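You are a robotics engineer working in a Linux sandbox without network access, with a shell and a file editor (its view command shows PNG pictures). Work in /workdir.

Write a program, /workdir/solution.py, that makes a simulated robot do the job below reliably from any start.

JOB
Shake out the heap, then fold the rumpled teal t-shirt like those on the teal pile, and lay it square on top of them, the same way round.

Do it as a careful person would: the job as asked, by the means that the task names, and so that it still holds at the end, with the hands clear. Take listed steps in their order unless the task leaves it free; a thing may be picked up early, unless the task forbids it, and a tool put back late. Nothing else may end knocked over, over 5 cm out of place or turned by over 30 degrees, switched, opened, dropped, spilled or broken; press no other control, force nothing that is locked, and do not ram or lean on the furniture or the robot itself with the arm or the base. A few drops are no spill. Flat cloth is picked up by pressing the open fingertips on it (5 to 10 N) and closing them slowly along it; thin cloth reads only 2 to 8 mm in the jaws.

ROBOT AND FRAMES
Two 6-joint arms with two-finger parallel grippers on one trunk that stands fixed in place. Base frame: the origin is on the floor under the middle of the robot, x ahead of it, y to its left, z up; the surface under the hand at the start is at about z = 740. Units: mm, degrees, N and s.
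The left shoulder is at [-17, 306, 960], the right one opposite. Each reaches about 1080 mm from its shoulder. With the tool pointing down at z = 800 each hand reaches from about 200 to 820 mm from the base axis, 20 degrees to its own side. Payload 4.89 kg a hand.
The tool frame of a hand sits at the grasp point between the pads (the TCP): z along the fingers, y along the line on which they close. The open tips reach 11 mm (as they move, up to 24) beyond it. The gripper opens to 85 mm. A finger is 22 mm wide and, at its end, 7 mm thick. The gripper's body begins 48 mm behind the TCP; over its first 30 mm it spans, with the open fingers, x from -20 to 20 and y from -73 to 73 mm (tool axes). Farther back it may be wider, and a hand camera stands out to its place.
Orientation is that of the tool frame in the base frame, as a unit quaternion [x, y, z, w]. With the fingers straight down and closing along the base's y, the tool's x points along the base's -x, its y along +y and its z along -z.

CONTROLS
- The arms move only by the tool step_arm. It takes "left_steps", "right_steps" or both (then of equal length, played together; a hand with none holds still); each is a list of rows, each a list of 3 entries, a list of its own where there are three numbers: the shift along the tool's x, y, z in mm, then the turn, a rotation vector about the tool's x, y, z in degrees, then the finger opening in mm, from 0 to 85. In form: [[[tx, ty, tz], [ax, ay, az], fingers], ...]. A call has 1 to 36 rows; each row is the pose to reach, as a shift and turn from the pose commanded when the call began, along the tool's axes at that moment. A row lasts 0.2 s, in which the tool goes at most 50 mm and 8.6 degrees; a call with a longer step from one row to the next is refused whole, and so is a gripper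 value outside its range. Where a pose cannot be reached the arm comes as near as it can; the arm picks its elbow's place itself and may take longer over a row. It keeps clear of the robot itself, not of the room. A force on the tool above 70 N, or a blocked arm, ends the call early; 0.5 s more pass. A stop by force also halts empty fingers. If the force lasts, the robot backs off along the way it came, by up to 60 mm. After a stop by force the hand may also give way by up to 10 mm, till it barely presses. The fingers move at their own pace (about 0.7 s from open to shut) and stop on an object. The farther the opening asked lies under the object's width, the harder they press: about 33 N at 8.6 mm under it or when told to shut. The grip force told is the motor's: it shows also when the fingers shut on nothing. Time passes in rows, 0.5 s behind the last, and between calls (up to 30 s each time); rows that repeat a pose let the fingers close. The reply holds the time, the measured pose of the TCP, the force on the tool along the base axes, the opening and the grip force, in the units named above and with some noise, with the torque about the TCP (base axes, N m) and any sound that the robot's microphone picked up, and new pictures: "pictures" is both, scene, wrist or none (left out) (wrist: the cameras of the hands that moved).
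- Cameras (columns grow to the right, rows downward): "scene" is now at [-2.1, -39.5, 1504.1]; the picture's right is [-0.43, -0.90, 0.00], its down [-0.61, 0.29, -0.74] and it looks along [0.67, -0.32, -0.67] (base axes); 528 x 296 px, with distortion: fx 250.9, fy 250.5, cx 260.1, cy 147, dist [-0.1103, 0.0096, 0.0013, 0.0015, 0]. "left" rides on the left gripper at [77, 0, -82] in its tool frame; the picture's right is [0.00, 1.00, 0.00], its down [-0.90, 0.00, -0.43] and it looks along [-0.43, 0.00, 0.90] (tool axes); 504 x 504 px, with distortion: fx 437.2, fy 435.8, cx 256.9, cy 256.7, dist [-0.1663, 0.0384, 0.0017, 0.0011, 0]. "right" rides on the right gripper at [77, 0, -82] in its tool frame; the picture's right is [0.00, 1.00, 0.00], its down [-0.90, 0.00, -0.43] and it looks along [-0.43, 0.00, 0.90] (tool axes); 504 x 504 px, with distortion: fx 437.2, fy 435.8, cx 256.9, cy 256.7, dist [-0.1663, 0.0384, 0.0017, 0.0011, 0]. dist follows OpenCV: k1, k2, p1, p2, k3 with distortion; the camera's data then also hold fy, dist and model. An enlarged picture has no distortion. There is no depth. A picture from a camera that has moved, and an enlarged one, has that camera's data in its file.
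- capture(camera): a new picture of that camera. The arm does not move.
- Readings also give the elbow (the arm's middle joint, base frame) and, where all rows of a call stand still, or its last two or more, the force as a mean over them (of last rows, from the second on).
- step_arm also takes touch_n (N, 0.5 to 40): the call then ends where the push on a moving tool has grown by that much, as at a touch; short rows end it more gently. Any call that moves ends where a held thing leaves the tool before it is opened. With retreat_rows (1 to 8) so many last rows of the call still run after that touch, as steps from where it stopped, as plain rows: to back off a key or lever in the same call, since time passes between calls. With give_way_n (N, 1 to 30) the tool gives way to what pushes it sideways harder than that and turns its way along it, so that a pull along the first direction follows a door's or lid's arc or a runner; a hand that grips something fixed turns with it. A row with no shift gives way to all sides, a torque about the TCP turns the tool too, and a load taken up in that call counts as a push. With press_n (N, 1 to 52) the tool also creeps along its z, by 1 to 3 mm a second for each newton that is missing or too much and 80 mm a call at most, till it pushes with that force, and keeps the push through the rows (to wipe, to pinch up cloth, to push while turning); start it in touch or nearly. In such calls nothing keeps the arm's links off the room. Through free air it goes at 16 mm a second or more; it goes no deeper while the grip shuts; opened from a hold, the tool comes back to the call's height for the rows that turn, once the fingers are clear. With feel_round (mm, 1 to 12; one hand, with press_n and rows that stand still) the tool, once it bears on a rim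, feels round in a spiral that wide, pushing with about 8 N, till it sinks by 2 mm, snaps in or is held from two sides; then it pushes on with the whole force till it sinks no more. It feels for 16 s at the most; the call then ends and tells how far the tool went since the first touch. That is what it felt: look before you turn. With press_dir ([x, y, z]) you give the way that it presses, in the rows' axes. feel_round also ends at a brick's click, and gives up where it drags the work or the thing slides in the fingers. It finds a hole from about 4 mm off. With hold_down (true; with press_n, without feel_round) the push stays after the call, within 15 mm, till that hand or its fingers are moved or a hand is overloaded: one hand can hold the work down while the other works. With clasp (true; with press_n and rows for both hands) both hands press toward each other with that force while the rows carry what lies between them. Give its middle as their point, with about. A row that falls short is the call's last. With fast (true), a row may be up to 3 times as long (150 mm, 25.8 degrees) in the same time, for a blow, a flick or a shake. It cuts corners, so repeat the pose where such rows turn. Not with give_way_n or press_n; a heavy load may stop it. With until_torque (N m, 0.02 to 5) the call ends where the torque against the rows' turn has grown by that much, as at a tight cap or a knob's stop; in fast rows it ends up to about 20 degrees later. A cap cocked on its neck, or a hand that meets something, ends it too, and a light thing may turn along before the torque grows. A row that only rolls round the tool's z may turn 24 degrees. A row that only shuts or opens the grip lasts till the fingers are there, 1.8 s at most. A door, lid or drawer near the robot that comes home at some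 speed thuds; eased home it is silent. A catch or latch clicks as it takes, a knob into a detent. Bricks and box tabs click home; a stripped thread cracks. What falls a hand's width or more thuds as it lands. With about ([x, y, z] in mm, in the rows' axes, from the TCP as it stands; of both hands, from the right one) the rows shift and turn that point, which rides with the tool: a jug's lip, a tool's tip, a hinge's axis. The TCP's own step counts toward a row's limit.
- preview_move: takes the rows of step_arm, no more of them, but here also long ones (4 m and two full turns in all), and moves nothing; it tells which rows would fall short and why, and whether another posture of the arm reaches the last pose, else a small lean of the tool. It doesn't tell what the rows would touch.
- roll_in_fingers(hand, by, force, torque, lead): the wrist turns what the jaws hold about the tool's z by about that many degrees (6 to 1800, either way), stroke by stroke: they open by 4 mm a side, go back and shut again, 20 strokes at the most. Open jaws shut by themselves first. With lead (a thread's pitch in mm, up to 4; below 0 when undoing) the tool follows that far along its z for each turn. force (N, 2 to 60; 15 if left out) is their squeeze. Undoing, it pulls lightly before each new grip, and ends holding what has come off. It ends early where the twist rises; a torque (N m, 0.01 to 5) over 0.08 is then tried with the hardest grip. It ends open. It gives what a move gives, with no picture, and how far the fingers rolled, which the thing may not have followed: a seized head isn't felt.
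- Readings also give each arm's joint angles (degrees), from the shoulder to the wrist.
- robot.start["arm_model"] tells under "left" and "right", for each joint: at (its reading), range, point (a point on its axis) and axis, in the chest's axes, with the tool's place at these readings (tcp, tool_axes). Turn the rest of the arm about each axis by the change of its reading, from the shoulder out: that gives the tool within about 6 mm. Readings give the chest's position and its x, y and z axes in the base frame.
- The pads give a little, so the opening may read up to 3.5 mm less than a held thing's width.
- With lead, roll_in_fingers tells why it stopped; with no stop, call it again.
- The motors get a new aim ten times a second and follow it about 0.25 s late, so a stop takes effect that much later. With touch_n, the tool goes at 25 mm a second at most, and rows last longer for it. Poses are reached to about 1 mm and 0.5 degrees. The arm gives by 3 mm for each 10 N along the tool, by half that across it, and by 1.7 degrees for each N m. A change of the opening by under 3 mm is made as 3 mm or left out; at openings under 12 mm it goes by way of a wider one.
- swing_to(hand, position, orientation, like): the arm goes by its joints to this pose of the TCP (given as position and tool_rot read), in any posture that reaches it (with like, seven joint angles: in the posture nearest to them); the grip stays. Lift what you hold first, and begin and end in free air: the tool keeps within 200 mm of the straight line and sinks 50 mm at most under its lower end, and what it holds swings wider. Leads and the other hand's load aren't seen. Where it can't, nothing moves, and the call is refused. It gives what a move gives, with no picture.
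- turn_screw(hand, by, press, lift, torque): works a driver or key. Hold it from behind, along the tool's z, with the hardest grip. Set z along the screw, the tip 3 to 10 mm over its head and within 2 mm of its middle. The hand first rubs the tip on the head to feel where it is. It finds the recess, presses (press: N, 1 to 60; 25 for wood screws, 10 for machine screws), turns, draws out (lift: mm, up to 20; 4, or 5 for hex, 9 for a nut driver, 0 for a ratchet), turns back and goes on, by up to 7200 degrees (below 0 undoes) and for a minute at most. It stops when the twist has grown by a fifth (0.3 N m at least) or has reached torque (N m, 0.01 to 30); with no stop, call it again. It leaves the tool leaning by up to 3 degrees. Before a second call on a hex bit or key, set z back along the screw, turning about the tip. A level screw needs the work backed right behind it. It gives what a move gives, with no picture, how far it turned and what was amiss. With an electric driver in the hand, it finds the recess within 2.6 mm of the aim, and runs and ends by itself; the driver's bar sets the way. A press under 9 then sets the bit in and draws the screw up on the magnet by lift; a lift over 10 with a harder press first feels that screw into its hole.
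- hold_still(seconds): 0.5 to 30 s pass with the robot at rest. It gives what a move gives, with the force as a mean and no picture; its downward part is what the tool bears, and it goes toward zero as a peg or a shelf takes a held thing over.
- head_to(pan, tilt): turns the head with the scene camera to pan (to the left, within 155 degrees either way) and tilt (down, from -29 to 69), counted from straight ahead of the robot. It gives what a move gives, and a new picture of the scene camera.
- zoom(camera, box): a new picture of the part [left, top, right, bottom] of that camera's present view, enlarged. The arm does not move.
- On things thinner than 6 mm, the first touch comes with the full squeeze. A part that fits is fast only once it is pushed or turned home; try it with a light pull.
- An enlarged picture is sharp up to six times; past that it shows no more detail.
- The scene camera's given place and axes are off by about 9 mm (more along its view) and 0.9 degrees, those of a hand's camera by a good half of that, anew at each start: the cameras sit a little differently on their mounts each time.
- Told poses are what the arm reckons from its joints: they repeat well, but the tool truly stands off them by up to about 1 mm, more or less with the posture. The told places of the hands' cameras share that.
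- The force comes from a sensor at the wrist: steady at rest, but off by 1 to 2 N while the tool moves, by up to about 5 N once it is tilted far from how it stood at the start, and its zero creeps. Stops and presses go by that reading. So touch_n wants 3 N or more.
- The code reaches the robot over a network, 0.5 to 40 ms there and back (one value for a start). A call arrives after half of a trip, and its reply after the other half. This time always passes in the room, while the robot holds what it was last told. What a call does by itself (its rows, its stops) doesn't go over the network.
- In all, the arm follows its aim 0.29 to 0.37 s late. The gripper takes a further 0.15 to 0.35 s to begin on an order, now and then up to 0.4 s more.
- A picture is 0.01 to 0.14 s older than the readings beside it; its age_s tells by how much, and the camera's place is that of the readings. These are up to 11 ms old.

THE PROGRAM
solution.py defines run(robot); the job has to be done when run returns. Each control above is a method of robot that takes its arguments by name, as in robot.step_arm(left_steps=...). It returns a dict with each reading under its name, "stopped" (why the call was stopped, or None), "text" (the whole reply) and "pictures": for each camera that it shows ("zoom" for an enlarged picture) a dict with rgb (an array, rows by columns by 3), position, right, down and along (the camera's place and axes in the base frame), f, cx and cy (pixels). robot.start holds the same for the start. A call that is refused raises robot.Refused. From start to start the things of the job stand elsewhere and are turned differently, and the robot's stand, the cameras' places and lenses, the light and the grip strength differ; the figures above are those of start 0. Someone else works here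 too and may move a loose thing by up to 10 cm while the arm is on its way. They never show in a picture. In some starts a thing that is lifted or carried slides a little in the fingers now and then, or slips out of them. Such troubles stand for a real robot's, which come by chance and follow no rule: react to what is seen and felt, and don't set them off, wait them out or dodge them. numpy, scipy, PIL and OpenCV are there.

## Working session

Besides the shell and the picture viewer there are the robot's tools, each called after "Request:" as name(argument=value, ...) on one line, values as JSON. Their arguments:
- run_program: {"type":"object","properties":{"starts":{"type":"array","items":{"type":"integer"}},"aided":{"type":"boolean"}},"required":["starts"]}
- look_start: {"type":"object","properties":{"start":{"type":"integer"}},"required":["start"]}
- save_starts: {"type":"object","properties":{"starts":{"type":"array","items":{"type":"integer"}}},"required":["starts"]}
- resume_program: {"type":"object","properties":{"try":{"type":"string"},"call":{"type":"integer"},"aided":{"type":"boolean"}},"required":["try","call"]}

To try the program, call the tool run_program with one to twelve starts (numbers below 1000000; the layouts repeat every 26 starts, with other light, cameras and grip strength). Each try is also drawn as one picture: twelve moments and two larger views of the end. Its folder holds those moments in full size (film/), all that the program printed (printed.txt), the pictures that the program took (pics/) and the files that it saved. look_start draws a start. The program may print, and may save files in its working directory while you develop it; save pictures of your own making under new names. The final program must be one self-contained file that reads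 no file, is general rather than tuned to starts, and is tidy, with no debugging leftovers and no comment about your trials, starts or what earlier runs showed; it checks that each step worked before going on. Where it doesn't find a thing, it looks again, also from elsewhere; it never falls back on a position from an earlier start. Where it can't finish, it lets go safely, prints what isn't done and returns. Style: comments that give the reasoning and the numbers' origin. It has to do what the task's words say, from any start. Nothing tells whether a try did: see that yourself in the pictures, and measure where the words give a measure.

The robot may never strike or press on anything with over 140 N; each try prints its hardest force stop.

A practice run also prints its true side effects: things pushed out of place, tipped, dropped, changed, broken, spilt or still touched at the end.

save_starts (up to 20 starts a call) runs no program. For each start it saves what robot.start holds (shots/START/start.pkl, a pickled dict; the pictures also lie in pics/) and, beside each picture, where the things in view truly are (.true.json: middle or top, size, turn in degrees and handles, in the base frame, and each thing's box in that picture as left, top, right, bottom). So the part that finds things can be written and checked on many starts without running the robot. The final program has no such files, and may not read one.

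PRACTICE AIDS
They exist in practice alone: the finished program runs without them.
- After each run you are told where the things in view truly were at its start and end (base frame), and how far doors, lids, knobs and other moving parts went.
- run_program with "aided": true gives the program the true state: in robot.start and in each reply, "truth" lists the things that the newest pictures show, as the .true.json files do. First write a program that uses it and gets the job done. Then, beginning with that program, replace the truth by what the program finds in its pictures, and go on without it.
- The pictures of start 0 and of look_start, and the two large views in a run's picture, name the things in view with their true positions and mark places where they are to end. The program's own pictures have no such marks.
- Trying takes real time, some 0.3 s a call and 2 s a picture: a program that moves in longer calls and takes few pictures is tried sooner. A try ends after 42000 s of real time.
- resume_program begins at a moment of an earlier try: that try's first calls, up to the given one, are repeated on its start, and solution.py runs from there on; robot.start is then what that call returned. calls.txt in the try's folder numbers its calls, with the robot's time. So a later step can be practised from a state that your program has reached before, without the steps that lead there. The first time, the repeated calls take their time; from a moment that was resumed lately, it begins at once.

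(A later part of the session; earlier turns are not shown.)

```bash
cd /workdir && sed -n 260,680p dev/p3_job.py
```

```text
            seen = shapes([self.hand_camera(hand)], around(place, 70), TABLE + 3, self.pile_block(8), least=400)
            near = [c['place'] - place for shape in seen for c in shape.corners(150)
                    if np.linalg.norm(c['place'] - place) < 22 and abs(wrap(c['inward'] - corner['inward'])) < 50]
            if near:
                poses[hand] = poses[hand].but(xy=poses[hand].tip[:2] + min(near, key=np.linalg.norm))
            elif not any(np.linalg.norm(shape.outline - place, axis=1).min() < 8 for shape in seen):
                raise Setback('the heap has moved')
        self.pinch(poses, 2, least=0.5, firm=True)

    def take(self, shape, poses, thickness, least=TWO_PLIES, firm=False):
        """Pinches a flat shape at these poses, put right by a close look."""
        if None in poses.values():
            raise Setback('the shirt lies out of reach')
        self.arms.move({hand: pose.raised(HOVER) for hand, pose in poses.items()}, look=True)
        for hand, pose in poses.items():
            shift, wrong = shift_of(shape, self.hand_camera(hand), pose.tip[:2], TABLE + thickness, self.pile_block(8))
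            if wrong > 0.16 or np.abs(shift).max() > 17:     # the height of a fold alone spoils less than half as much
                raise Setback('the shirt has moved')
            poses[hand] = pose.but(xy=pose.tip[:2] + shift)
        self.pinch(poses, thickness, least, firm)

    def pinch(self, poses, thickness, least, firm):
        """Sets the open fingertips on cloth of that thickness, presses, and shuts them along it.

        A hand whose bite is then thinner than least tries again with a wider opening.
        """
        arms, todo = self.arms, dict(poses)
        for attempt in range(3):
            arms.move({hand: [pose.raised(thickness + 14), pose.raised(thickness + 1)] for hand, pose in todo.items()})
            arms.play({hand: [arms.pose[hand]] * 3 + [arms.pose[hand].but(jaw=0)] for hand in todo}, press_n=PINCH_FORCE)
            for _ in range(2 if firm else 0):        # jaws that stalled on the soft ridge bite once more
                slack = [hand for hand in todo if arms.reply[hand + '_grasp_force'] < 10]
                if slack:
                    arms.play({hand: [arms.pose[hand].but(jaw=jaw) for jaw in (max(8, arms.opening(hand) + 3.5), 0)] for hand in slack})
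            todo = {hand: pose.but(jaw=pose.jaw + 6) for hand, pose in todo.items() if arms.bite(hand) < least}
            if not todo or attempt == 2 or (attempt and all(arms.holds(hand) for hand in todo)):
                break
            self.let_go(todo, max(pose.jaw for pose in todo.values()))
        self.check_hold(poses)
        self.aims, self.missed = None, []

    def check_hold(self, hands):
        for hand in hands:
            if not self.arms.holds(hand):
                raise Setback('the %s hand holds no cloth' % hand)

    def follow(self, stages, **options):
        """Carries the cloth through these stages, each a pose for every hand that holds it."""
        self.arms.move({hand: [stage[hand] for stage in stages] for hand in stages[0]}, **options)
        self.check_hold(stages[0])

    def let_go(self, hands, jaw):
        """Opens, gives the fingers two rows to do so, and lifts them out."""
        opened = {hand: self.arms.pose[hand].but(jaw=jaw) for hand in hands}
        self.arms.move({hand: [pose, pose.raised(15), pose.raised(60)] for hand, pose in opened.items()})

    def sweep_off(self, beyond):
        """Opens and leaves by these poses beyond the fold, so that the trailing finger tips the pinched ridge over."""
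        paths = {}
        for hand, goal in beyond.items():
            pose = self.arms.pose[hand].but(jaw=goal.jaw)
            paths[hand] = [pose, pose.raised(2), pose.raised(4), goal.raised(6), reaching(hand, goal.raised(60))]
        self.arms.move(paths, stride=25)

    def pair(self, x, z, span, yaw=0):
        """Both hands span apart across the lane, their cameras turned outward by yaw."""
        lean = (np.clip((x - 740) / 5, 0, 15), 0)            # keeps the wrists off the back wall
        return {hand: reaching(hand, Pose([x, self.lane + SIDE[hand] * span / 2, TABLE + z], -yaw * SIDE[hand], lean)) for hand in HANDS}

    def trail(self, hand):
        """Lifts the shirt clear by one hand and lays it down drawn out, so that a corner lies at its far end."""
        stages = [reaching(hand, self.arms.pose[hand].but(z=TABLE + 400))] + [self.pair(x, z, 2 * y, 45)[hand] for x, z, y in TRAIL]
        self.follow([{hand: pose} for pose in stages])
        self.let_go([hand], CORNER_JAW)
        self.aims, self.laid_out, self.near_pile = either_way(stages[-1].tip[:2], HUNG_LOWEST), False, False

    def put_down(self, gently):
        """Empties the hands and lifts them. If gently, cloth that is in the air is laid down first."""
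        arms = self.arms
        keep = [hand for hand in HANDS if gently and arms.holds(hand) and arms.pose[hand].tip[2] > TABLE + 40][:1]
        free = {hand: pose.but(jaw=40) for hand, pose in arms.pose.items() if hand not in keep}
        # Up, and forward too where a shoulder would be in the way.
        arms.move({hand: [pose] * 3 + [reaching(hand, Pose(np.maximum(pose.tip, [400, -np.inf, TABLE + 220]), pose.yaw, pose.lean, pose.jaw))]
                   for hand, pose in free.items()})
        self.stand_clear(free)
        if keep:
            self.trail(keep[0])
            self.stand_clear()

    # ---- shaking out

    def misses(self, corner):
        return sum(np.linalg.norm(corner['place'] - place) < 25 for place in self.missed)

    def choose_corners(self, shape):
        """Two sharp corners that the hands reach, or None: toward the aims, else on opposite sides.

        Sharp ones are cuffs or hem corners rather than the round ends of folds.
        """
        def worth(pair):                 # in mm
            a, b = (corner['place'] for corner in pair)
            flaws = sum(4 * max(0, corner['tip'] - 124) + 60 * self.misses(corner) for corner in pair)
            if self.aims is None:
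                return np.linalg.norm(a - b) + abs(wrap(pair[0]['inward'] - pair[1]['inward'])) / 2 - flaws
            return -2 * np.linalg.norm(np.subtract((a, b), self.aims), axis=-1).sum(axis=-1).min() - flaws

        corners = shape.corners(130 if self.aims is None else 150)       # a corner that was let go may have curled
        pairs = [(a, b) for a in corners for b in corners if np.linalg.norm(a['place'] - b['place']) > 130 and uncrossed(a['place'], b['place'])]
        for pair in sorted(pairs, key=worth, reverse=True)[:4]:
            poses = dict(zip(HANDS, map(self.corner_pose, HANDS, pair)))
            if all(poses.values()) and self.arms.keep_apart([{hand: pose.raised(130) for hand, pose in poses.items()}, poses] + self.way_up(poses)):
                return dict(zip(HANDS, pair))
        return None

    def way_up(self, poses):
        """From the table to the shaking place; first a little toward the lane, which eases the left arm at the end of its reach."""
        rise = {hand: pose.but(xy=pose.tip[:2] + 75 * unit(bearing([400, self.lane] - pose.tip[:2])), z=TABLE + 130) for hand, pose in poses.items()}
        return [rise, self.pair(*SHAKE_AT, min(np.linalg.norm(poses['left'].tip - poses['right'].tip), CUFF_SPAN), 90)]

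    def draw_out(self, shape):
        """Where two hands find no hold, one takes the sharpest corner and draws the shirt out along the lane."""
        for corner in sorted(shape.corners(175), key=lambda corner: corner['angle'] + 30 * self.misses(corner)):
            hand = 'left' if corner['place'][1] > 0 else 'right'
            if self.corner_pose(hand, corner):
                self.stand_clear()
                self.take_corners({hand: corner})
                self.trail(hand)
                return self.find_shirt()
        raise Setback('no corner of the shirt is in reach')

    def shake_and_lay(self, span, way):
        """Two quick beats at the shaking place, then down onto the table by that way."""
        x, z = SHAKE_AT
        beats = [self.pair(x + dx, z + dz, span, 90) for dx, dz in ((0, 0), (-55, 35), (45, -35), (-55, 35), (45, -35), (0, 0), (0, 0))]
        self.arms.play({hand: [beat[hand] for beat in beats] for hand in HANDS}, fast=True)
        self.check_hold(HANDS)
        self.shaken, self.laid_out, self.near_pile = True, False, False
        self.follow([self.pair(x, z, span, 90) for x, z in way])
        self.let_go(HANDS, CORNER_JAW)
        return self.survey([way[-1][0] - 190, self.lane])

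    def shake_out(self, shape, way=LAY_AWAY):
        """Lifts the shirt by two corners, pulls it taut between them, shakes it and lays it down by that way."""
        arms, corners = self.arms, self.choose_corners(shape)
        if not corners:
            return self.draw_out(shape)
        self.take_corners(corners)
        self.follow(self.way_up(arms.pose))
        for _ in range(3):               # apart till the cloth pulls; a fold that slips open can feel like that too
            self.follow([self.pair(*SHAKE_AT, CUFF_SPAN + 30, 90)], stride=10, touch_n=3)
            if not arms.reply['stopped'] or arms.reply['right_ft_force'][1] - arms.reply['left_ft_force'][1] > 3:
                break
        span = arms.span() - (14 if arms.reply['stopped'] else 0)        # a stop comes 0.25 s late, at 50 mm a second
        shape = self.shake_and_lay(span, way)
        # What hangs lowest is always a cuff or a hem corner. Should another shake be needed, it takes
        # that and the corner that hung lowest before; so the corners change, and no twist builds up.
        keep = min(HANDS, key=lambda hand: corners[hand]['place'][0])
        self.aims = either_way(self.pair(*way[-1], span)[keep].tip[:2], HUNG_LOWEST)
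        return shape

    def shake_by_collar(self, shape, frame):
        """Undoes a fold that has gone wrong: just beside the collar the hands hold no flap."""
        self.take(shape, {hand: self.pinch_pose(hand, frame.at(-BELOW_COLLAR, SIDE[hand] * BESIDE_COLLAR),
                                                [bearing(frame.along) - 90 * SIDE[hand]], CORNER_JAW) for hand in HANDS}, 5, firm=True)
        return self.shake_open([])

    def shake_open(self, way_up):
        """Shakes the folds out of a shirt that is held beside its collar."""
        span = self.arms.span()
        self.follow(way_up + [self.pair(*SHAKE_AT, span, 90)])
        shape = self.shake_and_lay(span, LAY_NEAR)
        self.aims = CUFFS_ASIDE
        return shape

    def lay_out(self, shape, hem):
        """Lifts the shirt by its hem and lays it down toward the robot, face up."""
        ends = np.array([corner['place'] for corner in hem])
        frame = Frame(ends.mean(axis=0), leftward(ends[1] - ends[0]))
        if len(shape.print) > 1000:
            facings = [1]
        elif self.laid_out or frame.of(shape.outline)[:, 0].max() > SHIRT_LENGTH - 40:
            facings = [-1]
        else:                            # the collar may lie over the print: no telling yet
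            facings = [1, -1]
        w = np.linalg.norm(ends[1] - ends[0]) / 2 - 36                   # a pinch at the very corner tucks it in
        for facing in facings:
            # The face comes up if the left hand takes the corner that is left when the face is seen.
            spots = {hand: frame.at(17, facing * SIDE[hand] * w) for hand in HANDS}
            poses = {hand: self.pinch_pose(hand, xy, [bearing(facing * frame.along)], HEM_JAW) for hand, xy in spots.items()}
            if uncrossed(*spots.values()) and all(poses.values()) and self.arms.keep_apart(
                    [{hand: pose.raised(HOVER) for hand, pose in poses.items()}, poses, self.pair(*LAY_TOWARD[0], 2 * w)]):
                self.take(shape, poses, 3)
                self.follow([self.pair(x, z, self.arms.span()) for x, z in LAY_TOWARD])
                self.let_go(HANDS, HEM_JAW)
                self.laid_out = True
                return self.survey([500, self.lane])
        return self.turn(shape, frame, facings[0])

    def turn(self, shape, frame, facing):
        """Where the hands can't take the hem the right way round, they shake the shirt by its cuffs to bring it so."""
        self.aims = [frame.at((ARMPIT + SHIRT_LENGTH) / 2, facing * SIDE[hand] * CUFF_SPAN / 2) for hand in HANDS]
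        if not uncrossed(*self.aims):    # first by one side, which lays it face up with the collar to the right
            self.aims = frame.at(0, facing * SHIRT_WIDTH / 2), self.aims[0]
            shape = self.shake_out(shape, LAY_NEAR)
            self.aims = CUFFS_ACROSS
        return self.shake_out(shape)

    # ---- folding

    def fold_side(self, shirt, side):
        """Turns one side under: the hands take the line of the fold at the hem and at the shoulder."""
        frame, first = shirt.frame, shirt.reach[-side] > OPEN_SIDE
        ends = (0, self.pile.width / 2 - TAPER), (shirt.length, self.pile.width / 2)         # s, and half the width there
        if first:
            at_hem, at_shoulder = (half - FIRST_INSET for _, half in ends)
        else:                            # within bounds, or the collar would not stay in the middle
            at_hem, at_shoulder = (np.clip(2 * half - SECOND_INSET - shirt.edge(-side, s), half - 9, half + 5) for s, half in ends)
        near, far = HANDS[::side]        # each arm keeps to its own side of the other
        spots = {near: frame.at(shirt.end(-1, side * at_hem) + FROM_HEM, side * at_hem),
                 far: frame.at(shirt.end(1, side * at_shoulder) - FROM_SHOULDER, side * at_shoulder)}
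        jaws = {near: HEM_JAW, far: SHOULDER_JAW}
        self.take(shirt.shape, {hand: self.pinch_pose(hand, xy, [bearing(frame.along)], jaws[hand]) for hand, xy in spots.items()}, 3)
        start = dict(self.arms.pose)
        inward, (across, up) = -side * frame.across, FIRST_LIFT if first else SECOND_LIFT
        apart = {near: -STRETCH / 2 * frame.along, far: STRETCH / 2 * frame.along}

        def at(way, height):
            return {hand: reaching(hand, pose.but(xy=pose.tip[:2] + apart[hand] + way * across * inward, z=TABLE + max(height * up, 7)))
                    for hand, pose in start.items()}

        # Inward as much as up, so that the rest of the shirt is not pulled along.
        self.follow([at(0.5, 0.5), at(1, 1)], stride=40)
        # Down till the sleeve touches, then back at a slope that lays it flat.
        self.follow([at(0.97, 0.77), at(0.45, 0.35), at(0, 0)], stride=25)
        self.sweep_off({hand: pose.but(jaw=20) for hand, pose in at(-35 / across, 0).items()})
        return self.survey(frame.at(shirt.length / 2, 15 * side * first), 6 if first else 10)

    def on_pile_at(self, s, height, spread, toe=LEAST_TOE_IN, jaw=0.0):
        """Both hands side by side over the pile, their cameras outward, their fingers pointing inward by toe."""
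        frame = self.pile.frame
        # Within 250 mm of the right arm's first axis the left camera meets that shoulder; a degree of lean gains 2.3 mm.
        lean = np.clip((275 - np.linalg.norm(frame.at(s, 0) - SHOULDER['right'][:2])) / 2.3, 0, 34)
        z = self.pile_top + height + jaw / 2 * np.sin(np.radians(lean))  # one finger then hangs lower
        return {hand: reaching(hand, Pose([*frame.at(s, SIDE[hand] * spread), z], bearing(frame.along) - 90 * SIDE[hand],
                                          -SIDE[hand] * toe * frame.across - lean * frame.along, jaw)) for hand in HANDS}

    def put_on_pile(self, strip):
        """Makes the last fold in the air and draws the shirt onto the pile, fold first."""
        try:                             # someone may have moved the pile meanwhile
            self.pile = self.measure_pile([self.look_down_on_pile()], self.pile.frame.origin)
        except Setback:
            self.find_pile()
        frame, length = strip.frame, self.pile.length
        poses = {hand: Pose([*frame.at(strip.length / 2 - length, SIDE[hand] * STRIP_SPREAD), TABLE], bearing(frame.along) - 90 * SIDE[hand], jaw=STRIP_JAW)
                 for hand in HANDS}
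        self.arms.move({hand: pose.but(xy=pose.tip[:2] + 40 * SIDE[hand] * frame.across, z=TABLE + 200) for hand, pose in poses.items()})
        self.take(strip.shape, poses, 8, FOUR_PLIES, firm=True)
        start = dict(self.arms.pose)
        spread, hang = self.arms.span() / 2, length - STRIP_JAW / 2      # the pinch has gathered the rest
        # Up and toward the collar, which stays where it is while the hem half swings in under.
        lifted = {hand: pose.but(xy=pose.tip[:2] + 0.7 * hang * frame.along, z=TABLE + hang, lean=-SIDE[hand] * TOE_IN * frame.across)
                  for hand, pose in start.items()}
        self.follow([lifted, {hand: pose.raised(25) for hand, pose in lifted.items()}])
        self.near_pile = True
        end = length / 2 - hang - 3      # the rounded fold ends short of where it is let go
        stages = [self.on_pile_at(end + way * hang, height * hang, spread, TOE_IN) for way, height in DRAW]
        self.follow(stages[:1])
        self.follow(stages[1:] + [self.on_pile_at(end, PACKET, spread)], stride=30)
        self.on_pile = True
        self.sweep_off(self.on_pile_at(end - 25, PACKET, spread, jaw=30))

    # ---- checking the result

    def look_at_stack(self):
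        """The outline of the pile with the shirt on it, whose edges are some 8 mm under the shirt's top."""
        found = shapes([self.look_down_on_pile()], around(self.pile.frame.origin, 220), self.pile_top + PACKET - 8)
        if not found:
            raise Setback('the pile is not in view')
        return min(found, key=lambda shape: np.linalg.norm(shape.middle - self.pile.frame.origin))

    def excess(self, stack):
        """How far the stack stands out beyond the pile: rows (fold, right) and (collar, left)."""
        p = self.pile.frame.of(stack.outline)
        return np.array([-p.min(axis=0), p.max(axis=0)]) - [self.pile.length / 2, self.pile.width / 2] - PILE_RIM

    def square_up(self, stack):
        """Nudges in the shoulders, which widen in the air. A push of over 25 mm would raise a crease."""
        p = self.pile.frame.of(stack.outline)
        stages = [{}, {}, {}, {}, {}, {}]
        for hand in HANDS:
            s, w = p[np.argmax(SIDE[hand] * p[:, 1])] * [1, SIDE[hand]]
            # The fingers are 22 mm wide; most of a push springs back.
            push = np.clip(2.5 * (w - self.pile.width / 2 - 4), -5, 25)
            for stage, (beside, height) in zip(stages, ((35, 150), (35, 14), (15, 14), (11 - push, 14), (35, 14), (35, 150))):
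                stage[hand] = self.on_pile_at(np.clip(s, -40, 65), height, w + beside, 20, 30)[hand]
        self.arms.move({hand: [stage[hand] for stage in stages] for hand in HANDS})

    def smooth(self, stack, by, middle):
        """Pulls out a pleat that runs down from the collar: the fingertips press on both shoulders and part."""
        s = self.pile.frame.of(collar_of(stack, self.pile.frame))[0] - 42    # both open fingertips then stand on cloth

        def at(hand, height, out=0):
            return self.on_pile_at(s, height, STRIP_SPREAD + 4 + SIDE[hand] * middle + out, jaw=CORNER_JAW)[hand]

        self.arms.move({hand: [at(hand, 150, 30), at(hand, PACKET + 25), at(hand, PACKET)] for hand in HANDS})
        self.arms.play({hand: [at(hand, PACKET, out) for out in np.r_[np.zeros(6), np.linspace(0, by / 2, 6)]] for hand in HANDS}, press_n=SMOOTH_FORCE)
        self.arms.move({hand: [at(hand, PACKET + 25, by / 2), at(hand, 150, 30)] for hand in HANDS})

    def tidy(self):
        """Squares the shirt up and smooths it as far as it needs that; returns the stack as it then lies."""
        stack = self.look_at_stack()
        sides = self.excess(stack)[:, 1]
        if max(sides.sum(), sides.max()) > TOLERANCE / 2 and sides.max() < TOLERANCE + 8:    # a nudge gains 8 mm at best
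            self.square_up(stack)
            stack = self.look_at_stack()
        for _ in range(2):
            pleat, middle = find_pleat(stack, self.pile.frame)
            room = TOLERANCE - self.excess(stack)[:, 1].sum()
            if pleat < SLACK or pleat / 2 > room:    # up to half of the pleat comes out as width
                break
            self.smooth(stack, pleat, middle)
            stack = self.look_at_stack()
        return stack

    def inspect(self, stack):
        """What is amiss with the stack, or None."""
        excess, frame = self.excess(stack), self.pile.frame
        if not stack.whole or np.abs(excess).max() > TOLERANCE:
            return 'the shirt lies off the edges of the pile'
        if np.abs(excess.sum(axis=0)).max() > TOLERANCE:
            return 'the shirt is not the size of the others'
        w = frame.of(stack.outline)[:, 1]
        flare = max(side.max() - np.median(side[side > COLLAR_TIPS / 2 + 15]) for side in (w, -w))       # beyond the side's middle
        if max(flare, Oblong(stack, frame.along).overhang) > STICKING_OUT:
            return 'something sticks out'
        if abs(frame.of(collar_of(stack, frame))[1]) > TOLERANCE or len(stack.print) < 1000:
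            return 'the collar does not show in the middle'
        if find_pleat(stack, frame)[0] > 2 * SLACK:
            return 'the shirt is not smooth'
        return None

    def take_off_pile(self, stack):
        """Takes the shirt beside its collar, peels it off the pile, first one half, then the other, and shakes it open."""
        s, middle = np.clip(self.pile.frame.of(collar_of(stack, self.pile.frame)), [90, -25], [125, 25]) - [OFF_BELOW, 0]

        def at(s, height, jaw=0.0, out=0):
            return {hand: self.on_pile_at(s, height, BESIDE_COLLAR + SIDE[hand] * middle + out, jaw=jaw)[hand] for hand in HANDS}

        self.arms.move(at(s, 150, CORNER_JAW, 30))
        self.on_pile = False
        self.pinch(at(s, 0, CORNER_JAW), PACKET, least=0.5, firm=True)
        return self.shake_open([at(0, 0.45 * SHIRT_LENGTH), at(s, SHIRT_LENGTH - 30)])

    # ---- the whole job

    def choose_step(self, shape):
        """The step that the shirt needs next, and what that step works from."""
        if not self.shaken:
            return self.shake_out, shape

        def fresh(step, times):          # a step that has not helped so many times in a row makes way for another
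            return self.tried[-times:] != [step.__name__] * times

        shirt = Spread(shape)
        # Beyond these bounds a hand would not reach the hem or the far shoulder, or a sleeve would meet the pile.
        if self.laid_out and shirt.straight and 240 < shirt.frame.origin[0] < 340 and abs(shape.middle[1] - self.lane) < 70:
            strip = Oblong(shape, shirt.frame.along)
            flaw = max(abs(strip.width + WIDENING - self.pile.width), abs(strip.frame.of(shirt.frame.at(shirt.length, 0))[1]))
            if flaw < STRIP_TOLERANCE and strip.overhang < STICKING_OUT and fresh(self.put_on_pile, 3):
                return self.put_on_pile, strip
            # A flap narrower than the jaws' opening can't be turned under.
            if sum(shirt.reach.values()) > self.pile.width + SHOULDER_JAW and fresh(self.fold_side, 4):
                return self.fold_side, shirt, max((1, -1), key=lambda side: min(shirt.reach[side], OPEN_SIDE))
        hem, collar = find_hem(shape), find_collar(shape)
        # Just laid out face up and yet too short: the hem is rolled, and stays so while it is held.
        rolled = collar and not shirt.straight and self.tried[-1] == 'lay_out'
        if hem and not rolled and fresh(self.lay_out, 4):
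            return self.lay_out, shape, hem
        if rolled or (shirt.straight and min(shirt.reach.values()) > SHIRT_WIDTH / 2 + 15):      # or both sleeves show
            self.aims = CUFFS_ASIDE
        elif collar and shirt.straight and 'shake_by_collar' not in self.tried[-3:]:
            return self.shake_by_collar, shape, collar
        return (self.shake_out if fresh(self.shake_out, 5) else self.draw_out), shape

    def do(self):
        """Returns None when the job is done, else what is amiss."""
        shape, amiss, redone = None, 'the shirt is not folded', 0
        for _ in range(ROUNDS):
            try:
                if self.fingertips is None:
                    self.calibrate_hands()
                elif self.pile is None:
                    self.find_pile()
                elif not self.on_pile:
                    step, *arguments = self.choose_step(shape or self.find_shirt())
                    self.tried.append(step.__name__)
                    shape = step(*arguments)
                else:
                    stack = self.tidy()
                    amiss = self.inspect(stack)
                    if amiss is None or redone == 2:
                        break
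                    print('Again, since %s.' % amiss)
                    redone, amiss = redone + 1, 'the shirt is not on the pile'
                    shape = self.take_off_pile(stack)
            except (Setback, self.robot.Refused) as setback:
                print('Setback: %s.' % setback)
                shape = None
                self.settle()
        self.settle()
        return amiss

    def settle(self):
        """Gets the hands empty and clear, whatever has happened."""
        for gently in (True, True, False):
            try:
                return self.put_down(gently)
            except (Setback, self.robot.Refused) as setback:
                print('Setback while letting go: %s.' % setback)
```

```bash
cd /workdir && cat dev/p9_debug.py
```

```text
# ================= practice layer (not in the final program)
import time, pickle, traceback
T0 = time.time()
V, NV, JOB, FIRED, WHERE = {}, [0], [None], set(), []
np.set_printoptions(precision=1, suppress=True, linewidth=200)
class Enough(BaseException): pass
def note(*a):
    print(*[round(float(x), 1) if isinstance(x, (float, np.floating)) else x for x in a])
def state(job, tag):
    r = job.arms.reply
    print('[%s] real %d t %.0f' % (tag, time.time() - T0, r['t']), *['%s z%.1f F%.1f o%.1f g%.0f' % (h[0].upper(), r[h + '_position'][2], r[h + '_ft_force'][2], r[h + '_opening'], r[h + '_grasp_force']) for h in HANDS])
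def truth(job, r=None):
    for t in (r or job.arms.reply).get('truth', []):
        if t['name'] == 'teal t-shirt':
            print('    truth', {k: (np.array(v, int).tolist() if k in ('own_corners', 'corners', 'neck', 'centre') else v) for k, v in t.items() if k not in ('name', 'box')})
def piles(job, r=None, tag=''):
    print('    piles', tag, [(t['centre'], t.get('yaw')) for t in (r or job.arms.reply).get('truth', []) if t['name'] != 'teal t-shirt'])
def debug_view(job, shape, xy, z=None, half=(270, 290)):
    NV[0] += 1
    cams = [job.hand_camera(h) for h in HANDS if h in job.arms.reply['pictures']]
    xs = np.arange(xy[0] + half[0], xy[0] - half[0], -1.); ys = np.arange(xy[1] + half[1], xy[1] - half[1], -1.)
    Y, X = np.meshgrid(ys, xs); G = np.dstack([X, Y, np.full_like(X, z or TABLE + 3)])
    im = np.zeros(G.shape, np.uint8); best = np.zeros(X.shape)
    for c in cams:
        u, v = c.pixels(G); st = 1 / np.linalg.norm(G - c.place, axis=2)
        use = (u > 0) & (u < 503) & (v > 0) & (v < c.rows) & (st > best)
        im[use] = cv2.remap(c.rgb, u, v, cv2.INTER_LINEAR)[use]; best[use] = st[use]
    im = cv2.convertScaleAbs(im[:, :, ::-1], alpha=1.4)
    if shape is not None:
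        for p in shape.outline[::4]:
            cv2.circle(im, (int(round(ys[0] - p[1])), int(round(xs[0] - p[0]))), 0, (0, 255, 255))
        pickle.dump((shape.outline, shape.print, shape.whole, shape.cut), open('shape%02d.pkl' % NV[0], 'wb'))
    if z and z > 770:
        for p in job.pile.shape.outline[::4]:
            cv2.circle(im, (int(round(ys[0] - p[1])), int(round(xs[0] - p[0]))), 0, (0, 0, 255))
    cv2.imwrite('top%02d.png' % NV[0], im)
def debug_scene(job, p=None, R=100):
    NV[0] += 1
    if p is None:
        p = np.mean([job.arms.pose[h].tip for h in HANDS], axis=0); p[2] = max(760, p[2] - 100)
    c = Camera(dict(position=[-4, 0, 1492], right=[0, -1, 0], down=[-.766, 0, -.643], along=[.643, 0, -.766], f=251, cx=260, cy=147, rgb=np.zeros((296, 528, 3)), dist=[-.11, .01, 0, 0, 0]))
    u, v = [float(x) for x in c.pixels(np.asarray(p, float))]
    H = int(R * .7); u = np.clip(u, R, 528 - R); v = np.clip(v, H, 296 - H)
    r = job.robot.zoom(camera='scene', box=[int(u - R), int(v - H), int(u + R), int(v + H)])
    cv2.imwrite('side%02d.png' % NV[0], r['pictures']['zoom']['rgb'][:, :, ::-1])
    return r
def wrap_method(name, before=None, after=None):
    inner = getattr(Job, name)
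    def outer(job, *a, **k):
        if job.arms.reply['t'] > V.get('cap', 420) and name != 'put_down': raise Enough()
        if name == 'take_off_pile' and V.get('noredo'): raise Enough()
        WHERE.append([name, 0])
        try:
            if before: before(job, *a, **k)
            r = inner(job, *a, **k)
            if after:
                r2 = after(job, r, *a, **k)
                if r2 is not None: r = r2
            return r
        finally:
            WHERE.pop()
    outer.__name__ = name
    setattr(Job, name, outer)
def after_survey(job, shape, xy, z=3):
    debug_view(job, shape, (shape.outline.min(0) + shape.outline.max(0)) / 2, TABLE + z); state(job, 'survey %d' % NV[0]); truth(job)
    sp = Spread(shape)
    if hasattr(sp, 'reach'):
        q = sp.frame.of(shape.outline)
        prof = lambda sd: np.array([(sd * q[np.abs(q[:, 0] - s) < 4, 1]).max() if (np.abs(q[:, 0] - s) < 4).any() else 0 for s in (20, 100, 200, 270, 330, 375)]).round()
        note('    spread', sp.straight, sp.length, sp.frame.origin, bearing(sp.frame.along), 'L', prof(1), 'R', prof(-1), 'hem', bool(find_hem(shape)))
    else: note('    not spread; hem', bool(find_hem(shape)), 'area', shape.area)
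def after_stack(job, shape):
    debug_view(job, shape, job.pile.frame.origin, job.pile_top + PACKET - 8, (170, 150)); state(job, 'stack %d' % NV[0]); truth(job); piles(job)
    note('    excess', job.excess(shape).ravel(), 'overhang', Oblong(shape, job.pile.frame.along).overhang, 'collar', job.pile.frame.of(collar_of(shape, job.pile.frame)), 'print', len(shape.print), 'pleat', *find_pleat(shape, job.pile.frame))
def after_pile(job, pile, *a):
    note('pile', pile.frame.origin, bearing(pile.frame.along), pile.width, pile.length, 'top', job.pile_top, 'print', len(pile.shape.print)); piles(job)
def before_follow(job, stages, **k):
    owner = [w for w in WHERE[:-1] if w[0] in STEPS][-1]; owner[1] += 1
    COUNT[owner[0]] = COUNT.get(owner[0], 0) + (owner[1] == 1)
    key = (owner[0], COUNT[owner[0]], owner[1])
    for fault in V.get('faults', ()):
        if fault[:3] == key and fault not in FIRED:
            FIRED.add(fault); hands, part = fault[3:]
            n = int(len(stages) * part)
            if n: job.arms.move({h: [s[h] for s in stages[:n]] for h in stages[0]})
            del stages[:n]
            print('FAULT', fault)
            job.arms.move({h: [job.arms.pose[h].but(jaw=j) for j in (30, 30, 30, 30, 30, 0, 0, 0, 0)] for h in hands})
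            state(job, 'fault'); debug_scene(job, R=130)
            job.check_hold(HANDS)
def after_follow(job, r, stages, **k):
    owner = [w for w in WHERE[:-1] if w[0] in STEPS][-1]
    if owner[0] == 'put_on_pile' and owner[1] >= 2 and V.get('watch', True):
        piles(job, debug_scene(job), 'follow %d' % owner[1])
def after_inspect(job, r, stack):
    note('inspect', r)
    if V.get('redo') and 'redo' not in FIRED:
        FIRED.add('redo'); return 'of a test'
def after_shift(shape, cam, xy, z, hide, reach=20, inner=shift_of):
    r = inner(shape, cam, xy, z, hide, reach); note('    shift', xy.round(), r[0], 100 * r[1]); return r
shift_of = after_shift
COUNT = {}
def keep_apart_logged(arms, stages, inner=Arms.keep_apart):
    r = inner(arms, stages)
    if not r: note('    NOT APART', *[stages[1][h].v for h in HANDS])
    return r
Arms.keep_apart = keep_apart_logged
STEPS = ('shake_out', 'shake_and_lay', 'draw_out', 'trail', 'shake_by_collar', 'lay_out', 'fold_side', 'put_on_pile', 'take_off_pile', 'square_up', 'smooth', 'find_shirt', 'put_down', 'turn')
for name in STEPS:
    wrap_method(name, before=lambda job, *a, name=name: note('>>', name, 't', job.arms.reply['t'], *[x for x in a if isinstance(x, int)]))
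wrap_method('survey', after=after_survey)
wrap_method('look_at_stack', after=after_stack)
wrap_method('measure_pile', after=after_pile)
wrap_method('pinch', after=lambda job, r, *a, **k: state(job, 'pinched'))
wrap_method('follow', before_follow, after_follow)
wrap_method('inspect', after=after_inspect)
def follow_looking(job, stages, inner=Job.follow, **k):
    if WHERE and WHERE[-1][0] == 'fold_side' and k.get('stride') == 40:
        inner(job, stages, look=True, **k); state(job, 'lifted')
        for t in job.arms.reply.get('truth', []):
            if t['name'] == 'teal t-shirt': print('    lifted', np.array(t['corners'], int).tolist(), np.array(t['own_corners'], int).tolist())
        near = min(HANDS, key=lambda h: job.arms.pose[h].tip[0]); print('    tips', job.arms.pose[near].tip)
        cv2.imwrite('lift%02d.png' % NV[0], job.arms.reply['pictures'][near]['rgb'][:, :, ::-1])
    else: inner(job, stages, **k)
Job.follow = follow_looking
def let_go_logged(job, hands, jaw, inner=Job.let_go):
    if WHERE and WHERE[-1][0] == 'pinch': state(job, 'REPINCH ' + ' '.join(hands))
    return inner(job, hands, jaw)
Job.let_go = let_go_logged
wrap_method('find_shirt', after=lambda job, shape: debug_view(job, shape, shape.middle))
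def after_choose(job, r, shape):
    if r[0].__name__ == 'fold_side':
        if V.get('turn') and 'turn' not in FIRED:
            FIRED.add('turn'); return job.turn, shape, Spread(shape).frame, -1
        if V.get('stop') and 'redo' in FIRED: print('READY'); raise Enough()
    if V.get('refold') and r[0].__name__ == 'put_on_pile' and 'refold' not in FIRED:
        FIRED.add('refold'); collar = find_collar(shape); print('REFOLD', bool(collar))
        if collar: return job.shake_by_collar, shape, collar
wrap_method('choose_step', after=after_choose)
def layout_of(robot):
    for t in robot.start.get('truth', []):
        if t['name'] == 'teal t-shirt':
            return int(np.argmin(np.linalg.norm(np.array(HEAPS) - t['centre'][:2], axis=1)))
def run(robot):
    k = layout_of(robot); V.update(VARIANTS.get(k, {})); print('layout', k, V)
    globals().update({a: b for a, b in V.items() if a.isupper()})
    job = Job(robot)
    try:
        print('RESULT', job.do())
        debug_scene(job, [*job.pile.frame.origin, 800], 60)
    except (Exception, Enough):
        print(traceback.format_exc()[-700:], job.arms.reply['text'][:600])
    state(job, 'end')
    for _ in range(40): print(' ' * 100)
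```

Request:
run_program(starts=[242,243,244,245,246,247,248,249,250,251,252,253], aided=true)

```text
start 242: the program ran to its end; ended at 531 s after 193 calls; force stops 0; side effects: none; picture: runs/037_start242/film.png
truly, at the start (base frame, mm): teal t-shirt middle [732.0, -418.0, 772.0], its own corners (two of the hem, then the upper outer ends) [[653.0, -407.0, 741.0], [726.0, -413.0, 741.0], [762.0, -524.0, 741.0], [692.0, -332.0, 741.0]], the middle of its top edge [810.0, -456.0, 745.0], 21% lying open; folded teal t-shirt middle [403.0, -367.0, 777.0], turned -104.0 degrees; folded teal t-shirt middle [399.0, -377.0, 756.0], turned -107.0 degrees; shirt board middle [401.0, -372.0, 743.0], turned -105.0 degrees
truly, at the end (base frame, mm): teal t-shirt middle [516.0, 102.0, 744.0], its own corners (two of the hem, then the upper outer ends) [[291.0, -52.0, 742.0], [296.0, 258.0, 742.0], [650.0, 292.0, 753.0], [599.0, -67.0, 747.0]], the middle of its top edge [710.0, 97.0, 742.0], 92% lying open; folded teal t-shirt middle [403.0, -367.0, 777.0], turned -104.0 degrees; folded teal t-shirt middle [399.0, -377.0, 756.0], turned -107.0 degrees; shirt board middle [401.0, -372.0, 743.0], turned -105.0 degrees

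start 243: the program ran to its end; ended at 521 s after 186 calls; force stops 0; side effects: camp tee is still touched; picture: runs/037_start243/film.png
truly, at the start (base frame, mm): teal t-shirt middle [751.0, -403.0, 772.0], its own corners (two of the hem, then the upper outer ends) [[674.0, -386.0, 741.0], [746.0, -398.0, 741.0], [772.0, -511.0, 741.0], [719.0, -314.0, 741.0]], the middle of its top edge [826.0, -448.0, 745.0], 21% lying open; folded teal t-shirt middle [412.0, -303.0, 777.0], turned -98.0 degrees; folded teal t-shirt middle [410.0, -317.0, 756.0], turned -100.0 degrees; shirt board middle [411.0, -308.0, 743.0], turned -99.0 degrees
truly, at the end (base frame, mm): teal t-shirt middle [725.0, 167.0, 755.0], its own corners (two of the hem, then the upper outer ends) [[832.0, -52.0, 741.0], [622.0, 31.0, 741.0], [629.0, 284.0, 741.0], [635.0, 170.0, 762.0]], the middle of its top edge [750.0, 301.0, 765.0], 45% lying open; folded teal t-shirt middle [413.0, -303.0, 777.0], turned -98.0 degrees; shirt board middle [411.0, -308.0, 743.0], turned -99.0 degrees; folded teal t-shirt middle [410.0, -317.0, 756.0], turned -100.0 degrees

start 244: the program ran to its end; ended at 522 s after 183 calls; force stops 0; side effects: camp tee is still touched; picture: runs/037_start244/film.png
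truly, at the start (base frame, mm): teal t-shirt middle [761.0, -390.0, 772.0], its own corners (two of the hem, then the upper outer ends) [[682.0, -396.0, 741.0], [754.0, -386.0, 741.0], [813.0, -487.0, 741.0], [704.0, -314.0, 741.0]], the middle of its top edge [845.0, -410.0, 745.0], 21% lying open; folded teal t-shirt middle [431.0, -284.0, 777.0], turned -84.0 degrees; folded teal t-shirt middle [433.0, -289.0, 756.0], turned -87.0 degrees; shirt board middle [431.0, -289.0, 743.0], turned -86.0 degrees
truly, at the end (base frame, mm): teal t-shirt middle [562.0, 109.0, 966.0], its own corners (two of the hem, then the upper outer ends) [[551.0, 235.0, 1172.0], [551.0, 12.0, 1182.0], [609.0, -22.0, 853.0], [532.0, 259.0, 827.0]], the middle of its top edge [591.0, 129.0, 794.0], 15% lying open

start 245: the program ran to its end; ended at 523 s after 185 calls; force stops 0; side effects: camp tee is still touched; picture: runs/037_start245/film.png
truly, at the start (base frame, mm): teal t-shirt middle [732.0, -434.0, 772.0], its own corners (two of the hem, then the upper outer ends) [[653.0, -427.0, 741.0], [726.0, -430.0, 741.0], [767.0, -539.0, 741.0], [689.0, -350.0, 741.0]], the middle of its top edge [812.0, -469.0, 745.0], 21% lying open; folded teal t-shirt middle [436.0, -293.0, 777.0], turned -84.0 degrees; folded teal t-shirt middle [438.0, -298.0, 756.0], turned -87.0 degrees; shirt board middle [435.0, -298.0, 743.0], turned -86.0 degrees
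truly, at the end (base frame, mm): teal t-shirt middle [553.0, 119.0, 1035.0], its own corners (two of the hem, then the upper outer ends) [[605.0, 206.0, 987.0], [580.0, 270.0, 1122.0], [530.0, 219.0, 852.0], [560.0, -95.0, 1188.0]], the middle of its top edge [503.0, -13.0, 959.0], 24% lying open

start 246: the program ran to its end; ended at 520 s after 178 calls; force stops 0; side effects: camp tee is still touched; picture: runs/037_start246/film.png
truly, at the start (base frame, mm): teal t-shirt middle [734.0, -442.0, 772.0], its own corners (two of the hem, then the upper outer ends) [[658.0, -466.0, 741.0], [726.0, -441.0, 741.0], [805.0, -526.0, 741.0], [662.0, -381.0, 741.0]], the middle of its top edge [821.0, -445.0, 745.0], 21% lying open; folded teal t-shirt middle [405.0, -360.0, 777.0], turned -112.0 degrees; folded teal t-shirt middle [399.0, -364.0, 756.0], turned -114.0 degrees; shirt board middle [402.0, -365.0, 743.0], turned -113.0 degrees
truly, at the end (base frame, mm): teal t-shirt middle [550.0, 94.0, 1002.0], its own corners (two of the hem, then the upper outer ends) [[561.0, 300.0, 1181.0], [511.0, 332.0, 897.0], [522.0, 52.0, 743.0], [565.0, -70.0, 1178.0]], the middle of its top edge [540.0, -69.0, 950.0], 15% lying open

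start 247: the program ran to its end; ended at 520 s after 171 calls; force stops 0; side effects: camp tee is still touched; picture: runs/037_start247/film.png
truly, at the start (base frame, mm): teal t-shirt middle [710.0, -346.0, 772.0], its own corners (two of the hem, then the upper outer ends) [[633.0, -328.0, 741.0], [705.0, -341.0, 741.0], [730.0, -455.0, 741.0], [679.0, -257.0, 741.0]], the middle of its top edge [784.0, -392.0, 745.0], 21% lying open; folded teal t-shirt middle [458.0, -242.0, 777.0], turned -88.0 degrees; folded teal t-shirt middle [457.0, -250.0, 756.0], turned -91.0 degrees; shirt board middle [456.0, -247.0, 743.0], turned -89.0 degrees
truly, at the end (base frame, mm): teal t-shirt middle [737.0, -27.0, 749.0], its own corners (two of the hem, then the upper outer ends) [[882.0, 192.0, 759.0], [590.0, 129.0, 754.0], [668.0, -225.0, 741.0], [653.0, 43.0, 741.0]], the middle of its top edge [757.0, -135.0, 742.0], 54% lying open; folded teal t-shirt middle [458.0, -242.0, 777.0], turned -88.0 degrees; shirt board middle [456.0, -247.0, 743.0], turned -89.0 degrees; folded teal t-shirt middle [457.0, -250.0, 756.0], turned -91.0 degrees

start 248: the program ran to its end; ended at 524 s after 185 calls; force stops 0; side effects: none; picture: runs/037_start248/film.png
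truly, at the start (base frame, mm): teal t-shirt middle [653.0, -448.0, 772.0], its own corners (two of the hem, then the upper outer ends) [[573.0, -447.0, 741.0], [646.0, -444.0, 741.0], [695.0, -550.0, 741.0], [603.0, -367.0, 741.0]], the middle of its top edge [735.0, -477.0, 745.0], 20% lying open; folded teal t-shirt middle [397.0, -297.0, 777.0], turned -83.0 degrees; folded teal t-shirt middle [399.0, -301.0, 756.0], turned -85.0 degrees; shirt board middle [396.0, -302.0, 743.0], turned -84.0 degrees
truly, at the end (base frame, mm): teal t-shirt middle [516.0, 80.0, 747.0], its own corners (two of the hem, then the upper outer ends) [[290.0, 129.0, 742.0], [289.0, -43.0, 746.0], [585.0, -95.0, 741.0], [621.0, 61.0, 742.0]], the middle of its top edge [717.0, 107.0, 742.0], 72% lying open

start 249: the program ran to its end; ended at 523 s after 188 calls; force stops 0; side effects: none; picture: runs/037_start249/film.png
truly, at the start (base frame, mm): teal t-shirt middle [754.0, -437.0, 772.0], its own corners (two of the hem, then the upper outer ends) [[675.0, -429.0, 741.0], [748.0, -433.0, 741.0], [787.0, -543.0, 741.0], [713.0, -353.0, 741.0]], the middle of its top edge [833.0, -474.0, 745.0], 20% lying open; folded teal t-shirt middle [401.0, -288.0, 777.0], turned -86.0 degrees; folded teal t-shirt middle [403.0, -294.0, 756.0], turned -89.0 degrees; shirt board middle [400.0, -293.0, 743.0], turned -88.0 degrees
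truly, at the end (base frame, mm): teal t-shirt middle [723.0, 57.0, 746.0], its own corners (two of the hem, then the upper outer ends) [[529.0, 239.0, 742.0], [529.0, -81.0, 742.0], [810.0, -175.0, 750.0], [823.0, 282.0, 743.0]], the middle of its top edge [724.0, 48.0, 746.0], 70% lying open

start 250: the program ran to its end; ended at 521 s after 194 calls; force stops 0; side effects: none; picture: runs/037_start250/film.png
truly, at the start (base frame, mm): teal t-shirt middle [700.0, -473.0, 772.0], its own corners (two of the hem, then the upper outer ends) [[622.0, -489.0, 741.0], [692.0, -471.0, 741.0], [763.0, -564.0, 741.0], [634.0, -405.0, 741.0]], the middle of its top edge [786.0, -484.0, 745.0], 21% lying open; folded teal t-shirt middle [406.0, -270.0, 777.0], turned -85.0 degrees; folded teal t-shirt middle [408.0, -276.0, 756.0], turned -88.0 degrees; shirt board middle [405.0, -275.0, 743.0], turned -86.0 degrees
truly, at the end (base frame, mm): teal t-shirt middle [564.0, 74.0, 747.0], its own corners (two of the hem, then the upper outer ends) [[742.0, 204.0, 748.0], [516.0, 264.0, 751.0], [325.0, 114.0, 749.0], [712.0, -115.0, 748.0]], the middle of its top edge [498.0, -76.0, 742.0], 76% lying open; folded teal t-shirt middle [406.0, -270.0, 777.0], turned -85.0 degrees

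start 251: the program ran to its end; ended at 531 s after 188 calls; force stops 0; side effects: camp tee is still touched; picture: runs/037_start251/film.png
truly, at the start (base frame, mm): teal t-shirt middle [651.0, -451.0, 772.0], its own corners (two of the hem, then the upper outer ends) [[572.0, -446.0, 741.0], [645.0, -447.0, 741.0], [689.0, -555.0, 741.0], [605.0, -368.0, 741.0]], the middle of its top edge [732.0, -484.0, 745.0], 21% lying open; folded teal t-shirt middle [387.0, -320.0, 777.0], turned -104.0 degrees; folded teal t-shirt middle [383.0, -330.0, 756.0], turned -106.0 degrees; shirt board middle [384.0, -325.0, 743.0], turned -105.0 degrees
truly, at the end (base frame, mm): teal t-shirt middle [471.0, 93.0, 746.0], its own corners (two of the hem, then the upper outer ends) [[349.0, 230.0, 756.0], [326.0, -41.0, 748.0], [532.0, -122.0, 741.0], [587.0, 278.0, 744.0]], the middle of its top edge [657.0, 91.0, 742.0], 79% lying open; folded teal t-shirt middle [387.0, -320.0, 777.0], turned -104.0 degrees; shirt board middle [384.0, -325.0, 743.0], turned -105.0 degrees; folded teal t-shirt middle [383.0, -330.0, 756.0], turned -106.0 degrees

start 252: the program ran to its end; ended at 524 s after 191 calls; force stops 0; side effects: camp tee is still touched; picture: runs/037_start252/film.png
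truly, at the start (base frame, mm): teal t-shirt middle [739.0, -353.0, 772.0], its own corners (two of the hem, then the upper outer ends) [[665.0, -325.0, 741.0], [735.0, -347.0, 741.0], [745.0, -463.0, 741.0], [721.0, -260.0, 741.0]], the middle of its top edge [807.0, -408.0, 745.0], 21% lying open; folded teal t-shirt middle [401.0, -341.0, 777.0], turned -105.0 degrees; folded teal t-shirt middle [397.0, -349.0, 756.0], turned -108.0 degrees; shirt board middle [399.0, -345.0, 743.0], turned -107.0 degrees
truly, at the end (base frame, mm): teal t-shirt middle [512.0, 64.0, 746.0], its own corners (two of the hem, then the upper outer ends) [[288.0, 118.0, 741.0], [293.0, -29.0, 753.0], [645.0, -20.0, 747.0], [623.0, 25.0, 741.0]], the middle of its top edge [707.0, 82.0, 742.0], 64% lying open; folded teal t-shirt middle [401.0, -341.0, 777.0], turned -105.0 degrees; folded teal t-shirt middle [397.0, -349.0, 756.0], turned -108.0 degrees; shirt board middle [399.0, -345.0, 743.0], turned -107.0 degrees

start 253: the program ran to its end; ended at 531 s after 188 calls; force stops 0; side effects: camp tee is still touched; picture: runs/037_start253/film.png
truly, at the start (base frame, mm): teal t-shirt middle [683.0, -470.0, 772.0], its own corners (two of the hem, then the upper outer ends) [[608.0, -495.0, 741.0], [676.0, -469.0, 741.0], [757.0, -553.0, 741.0], [610.0, -410.0, 741.0]], the middle of its top edge [770.0, -471.0, 745.0], 21% lying open; folded teal t-shirt middle [413.0, -359.0, 777.0], turned -95.0 degrees; folded teal t-shirt middle [411.0, -373.0, 756.0], turned -98.0 degrees; shirt board middle [411.0, -364.0, 743.0], turned -97.0 degrees
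truly, at the end (base frame, mm): teal t-shirt middle [405.0, -363.0, 800.0], its own corners (two of the hem, then the upper outer ends) [[491.0, -334.0, 792.0], [470.0, -409.0, 791.0], [475.0, -333.0, 803.0], [449.0, -400.0, 792.0]], the middle of its top edge [512.0, -371.0, 789.0], 28% lying open; folded teal t-shirt middle [413.0, -359.0, 777.0], turned -95.0 degrees; folded teal t-shirt middle [411.0, -373.0, 756.0], turned -98.0 degrees; shirt board middle [411.0, -364.0, 743.0], turned -97.0 degrees
```

```bash
cd /workdir && cat dev/seq.sh && sh dev/seq.sh runs/037_*
```

```text
for d in "$@"; do echo "${d#runs/}: $(grep -E '^>> (shake_out|draw_out|shake_by_collar|lay_out|fold_side|put_on_pile|take_off_pile|square_up|smooth|turn)|^Setback|^inspect|^RESULT|^FAULT|^REFOLD|^Traceback' $d/printed.txt | sed -E 's/^>> //; s/ t [0-9.]+//; s/shake_out/S/; s/lay_out/L/; s/fold_side -?1/F/; s/put_on_pile/P/; s/take_off_pile/OFF/; s/shake_by_collar/C/; s/draw_out/D/; s/square_up/sq/; s/inspect None/ok/; s/^FAULT.*/FAULT/; s/Traceback.*/CAP/; s/; the commanded.*//; s/^Setback[^:]*: (.*)/[\1]/' | tr '\n' ' ')"; done
037_start242: S L turn -1 S S S L L turn 1 S S S L turn -1 S S L turn 1 S [an arm fell short.] [an arm fell short.] [an arm fell short.] [an arm fell short.] [an arm fell short.] S S S L CAP 
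037_start243: S L turn -1 S S [an arm fell short.] [an arm fell short.] [an arm fell short.] [an arm fell short.] S L S S S L F F P ok OFF [the right hand holds no cloth.] S S 
037_start244: S L turn -1 S S S L L turn -1 S S L F F P ok OFF S [an arm fell short.] [an arm fell short.] [an arm fell short.] [an arm fell short.] [an arm fell short.] S [an arm fell short.] S S 
037_start245: S L turn -1 S S S L turn -1 S [the left hand holds no cloth.] S S S D S S D S S L turn 1 S S 
037_start246: S L turn -1 S S L L turn -1 S S L F F P ok OFF S S S L L turn -1 S 
037_start247: S L turn -1 S [stopped in row 20 (left hand): the held thing left the tool] [an arm fell short.] [an arm fell short.] [stopped in row 4 (left hand): the arm was blocked (arm near the other arm)] S L L turn -1 S S S S L L turn 1 S S S S D 
037_start248: S L turn -1 S S S S L turn 1 S S S S [stopped in row 9 (right hand): the held thing left the tool] S S L S L F 
037_start249: S L turn -1 S S L L turn -1 S S S S L turn 1 S S S S L L turn -1 S S S CAP 
037_start250: S L turn -1 S [stopped in row 19 (left hand): the held thing left the tool] S [the heap has moved.] S [the heap has moved.] S [the heap has moved.] S [the heap has moved.] S [the heap has moved.] D S S S L turn -1 S [stopped in row 22 (left hand): the held thing left the tool] S S L turn 1 S S [an arm fell short.] [an arm fell short.] CAP 
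037_start251: S L turn -1 S S [an arm fell short.] [an arm fell short.] [an arm fell short.] [an arm fell short.] S S L S S L turn 1 S S S S [the heap has moved.] S [the left hand holds no cloth.] S L S 
037_start252: S L turn -1 S [stopped in row 10 (left hand): the held thing left the tool] S S S S S D D S S L S S S L F F 
037_start253: S L turn -1 S S [an arm fell short.] S L L turn -1 S S S L turn -1 S S S L F F P ok OFF [the left hand holds no cloth.] 
```

```bash
cd /workdir && cat dev/story.py
```

```text
"""story.py out run first [last]: top views with the step that led to each"""
import sys,re,glob,cv2,numpy as np
out,d,first=sys.argv[1],sys.argv[2],int(sys.argv[3]); last=int(sys.argv[4]) if len(sys.argv)>4 else 99
lab={};cur=[]
for l in open(d+'/printed.txt'):
    if l.startswith('>> ') and l.split()[1] not in('shake_and_lay','put_down'): cur.append(l.split()[1].replace('shake_','').replace('_out','').replace('fold_side','F'))
    if l.startswith('Setback'): cur.append('!')
    m=re.match(r'\[(survey|stack) (\d+)\]',l)
    if m: lab[int(m.group(2))]=' '.join(cur); cur=[]
ims=[]
for q in sorted(glob.glob(d+'/top*.png')):
    n=int(q[-6:-4])
    if not first<=n<=last: continue
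    im=cv2.imread(q); g=cv2.createCLAHE(3,(4,4)).apply(im[:,:,1]); im=cv2.addWeighted(im,.5,cv2.cvtColor(g,cv2.COLOR_GRAY2BGR),.6,0)
    im=cv2.resize(im,(270,252),interpolation=cv2.INTER_AREA); cv2.putText(im,'%d %s'%(n,lab.get(n,'')),(2,14),0,.5,(0,0,255),1); ims.append(im)
while len(ims)%6: ims.append(ims[0]*0)
cv2.imwrite(out,np.vstack([np.hstack(ims[i:i+6]) for i in range(0,len(ims),6)]))
```

```bash
cd /workdir && python3 dev/story.py view/a.png runs/037_start242 1 && python3 dev/story.py view/b.png runs/037_start249 1 && python3 dev/story.py view/c.png runs/037_start246 1
```

```text
(no output)
```

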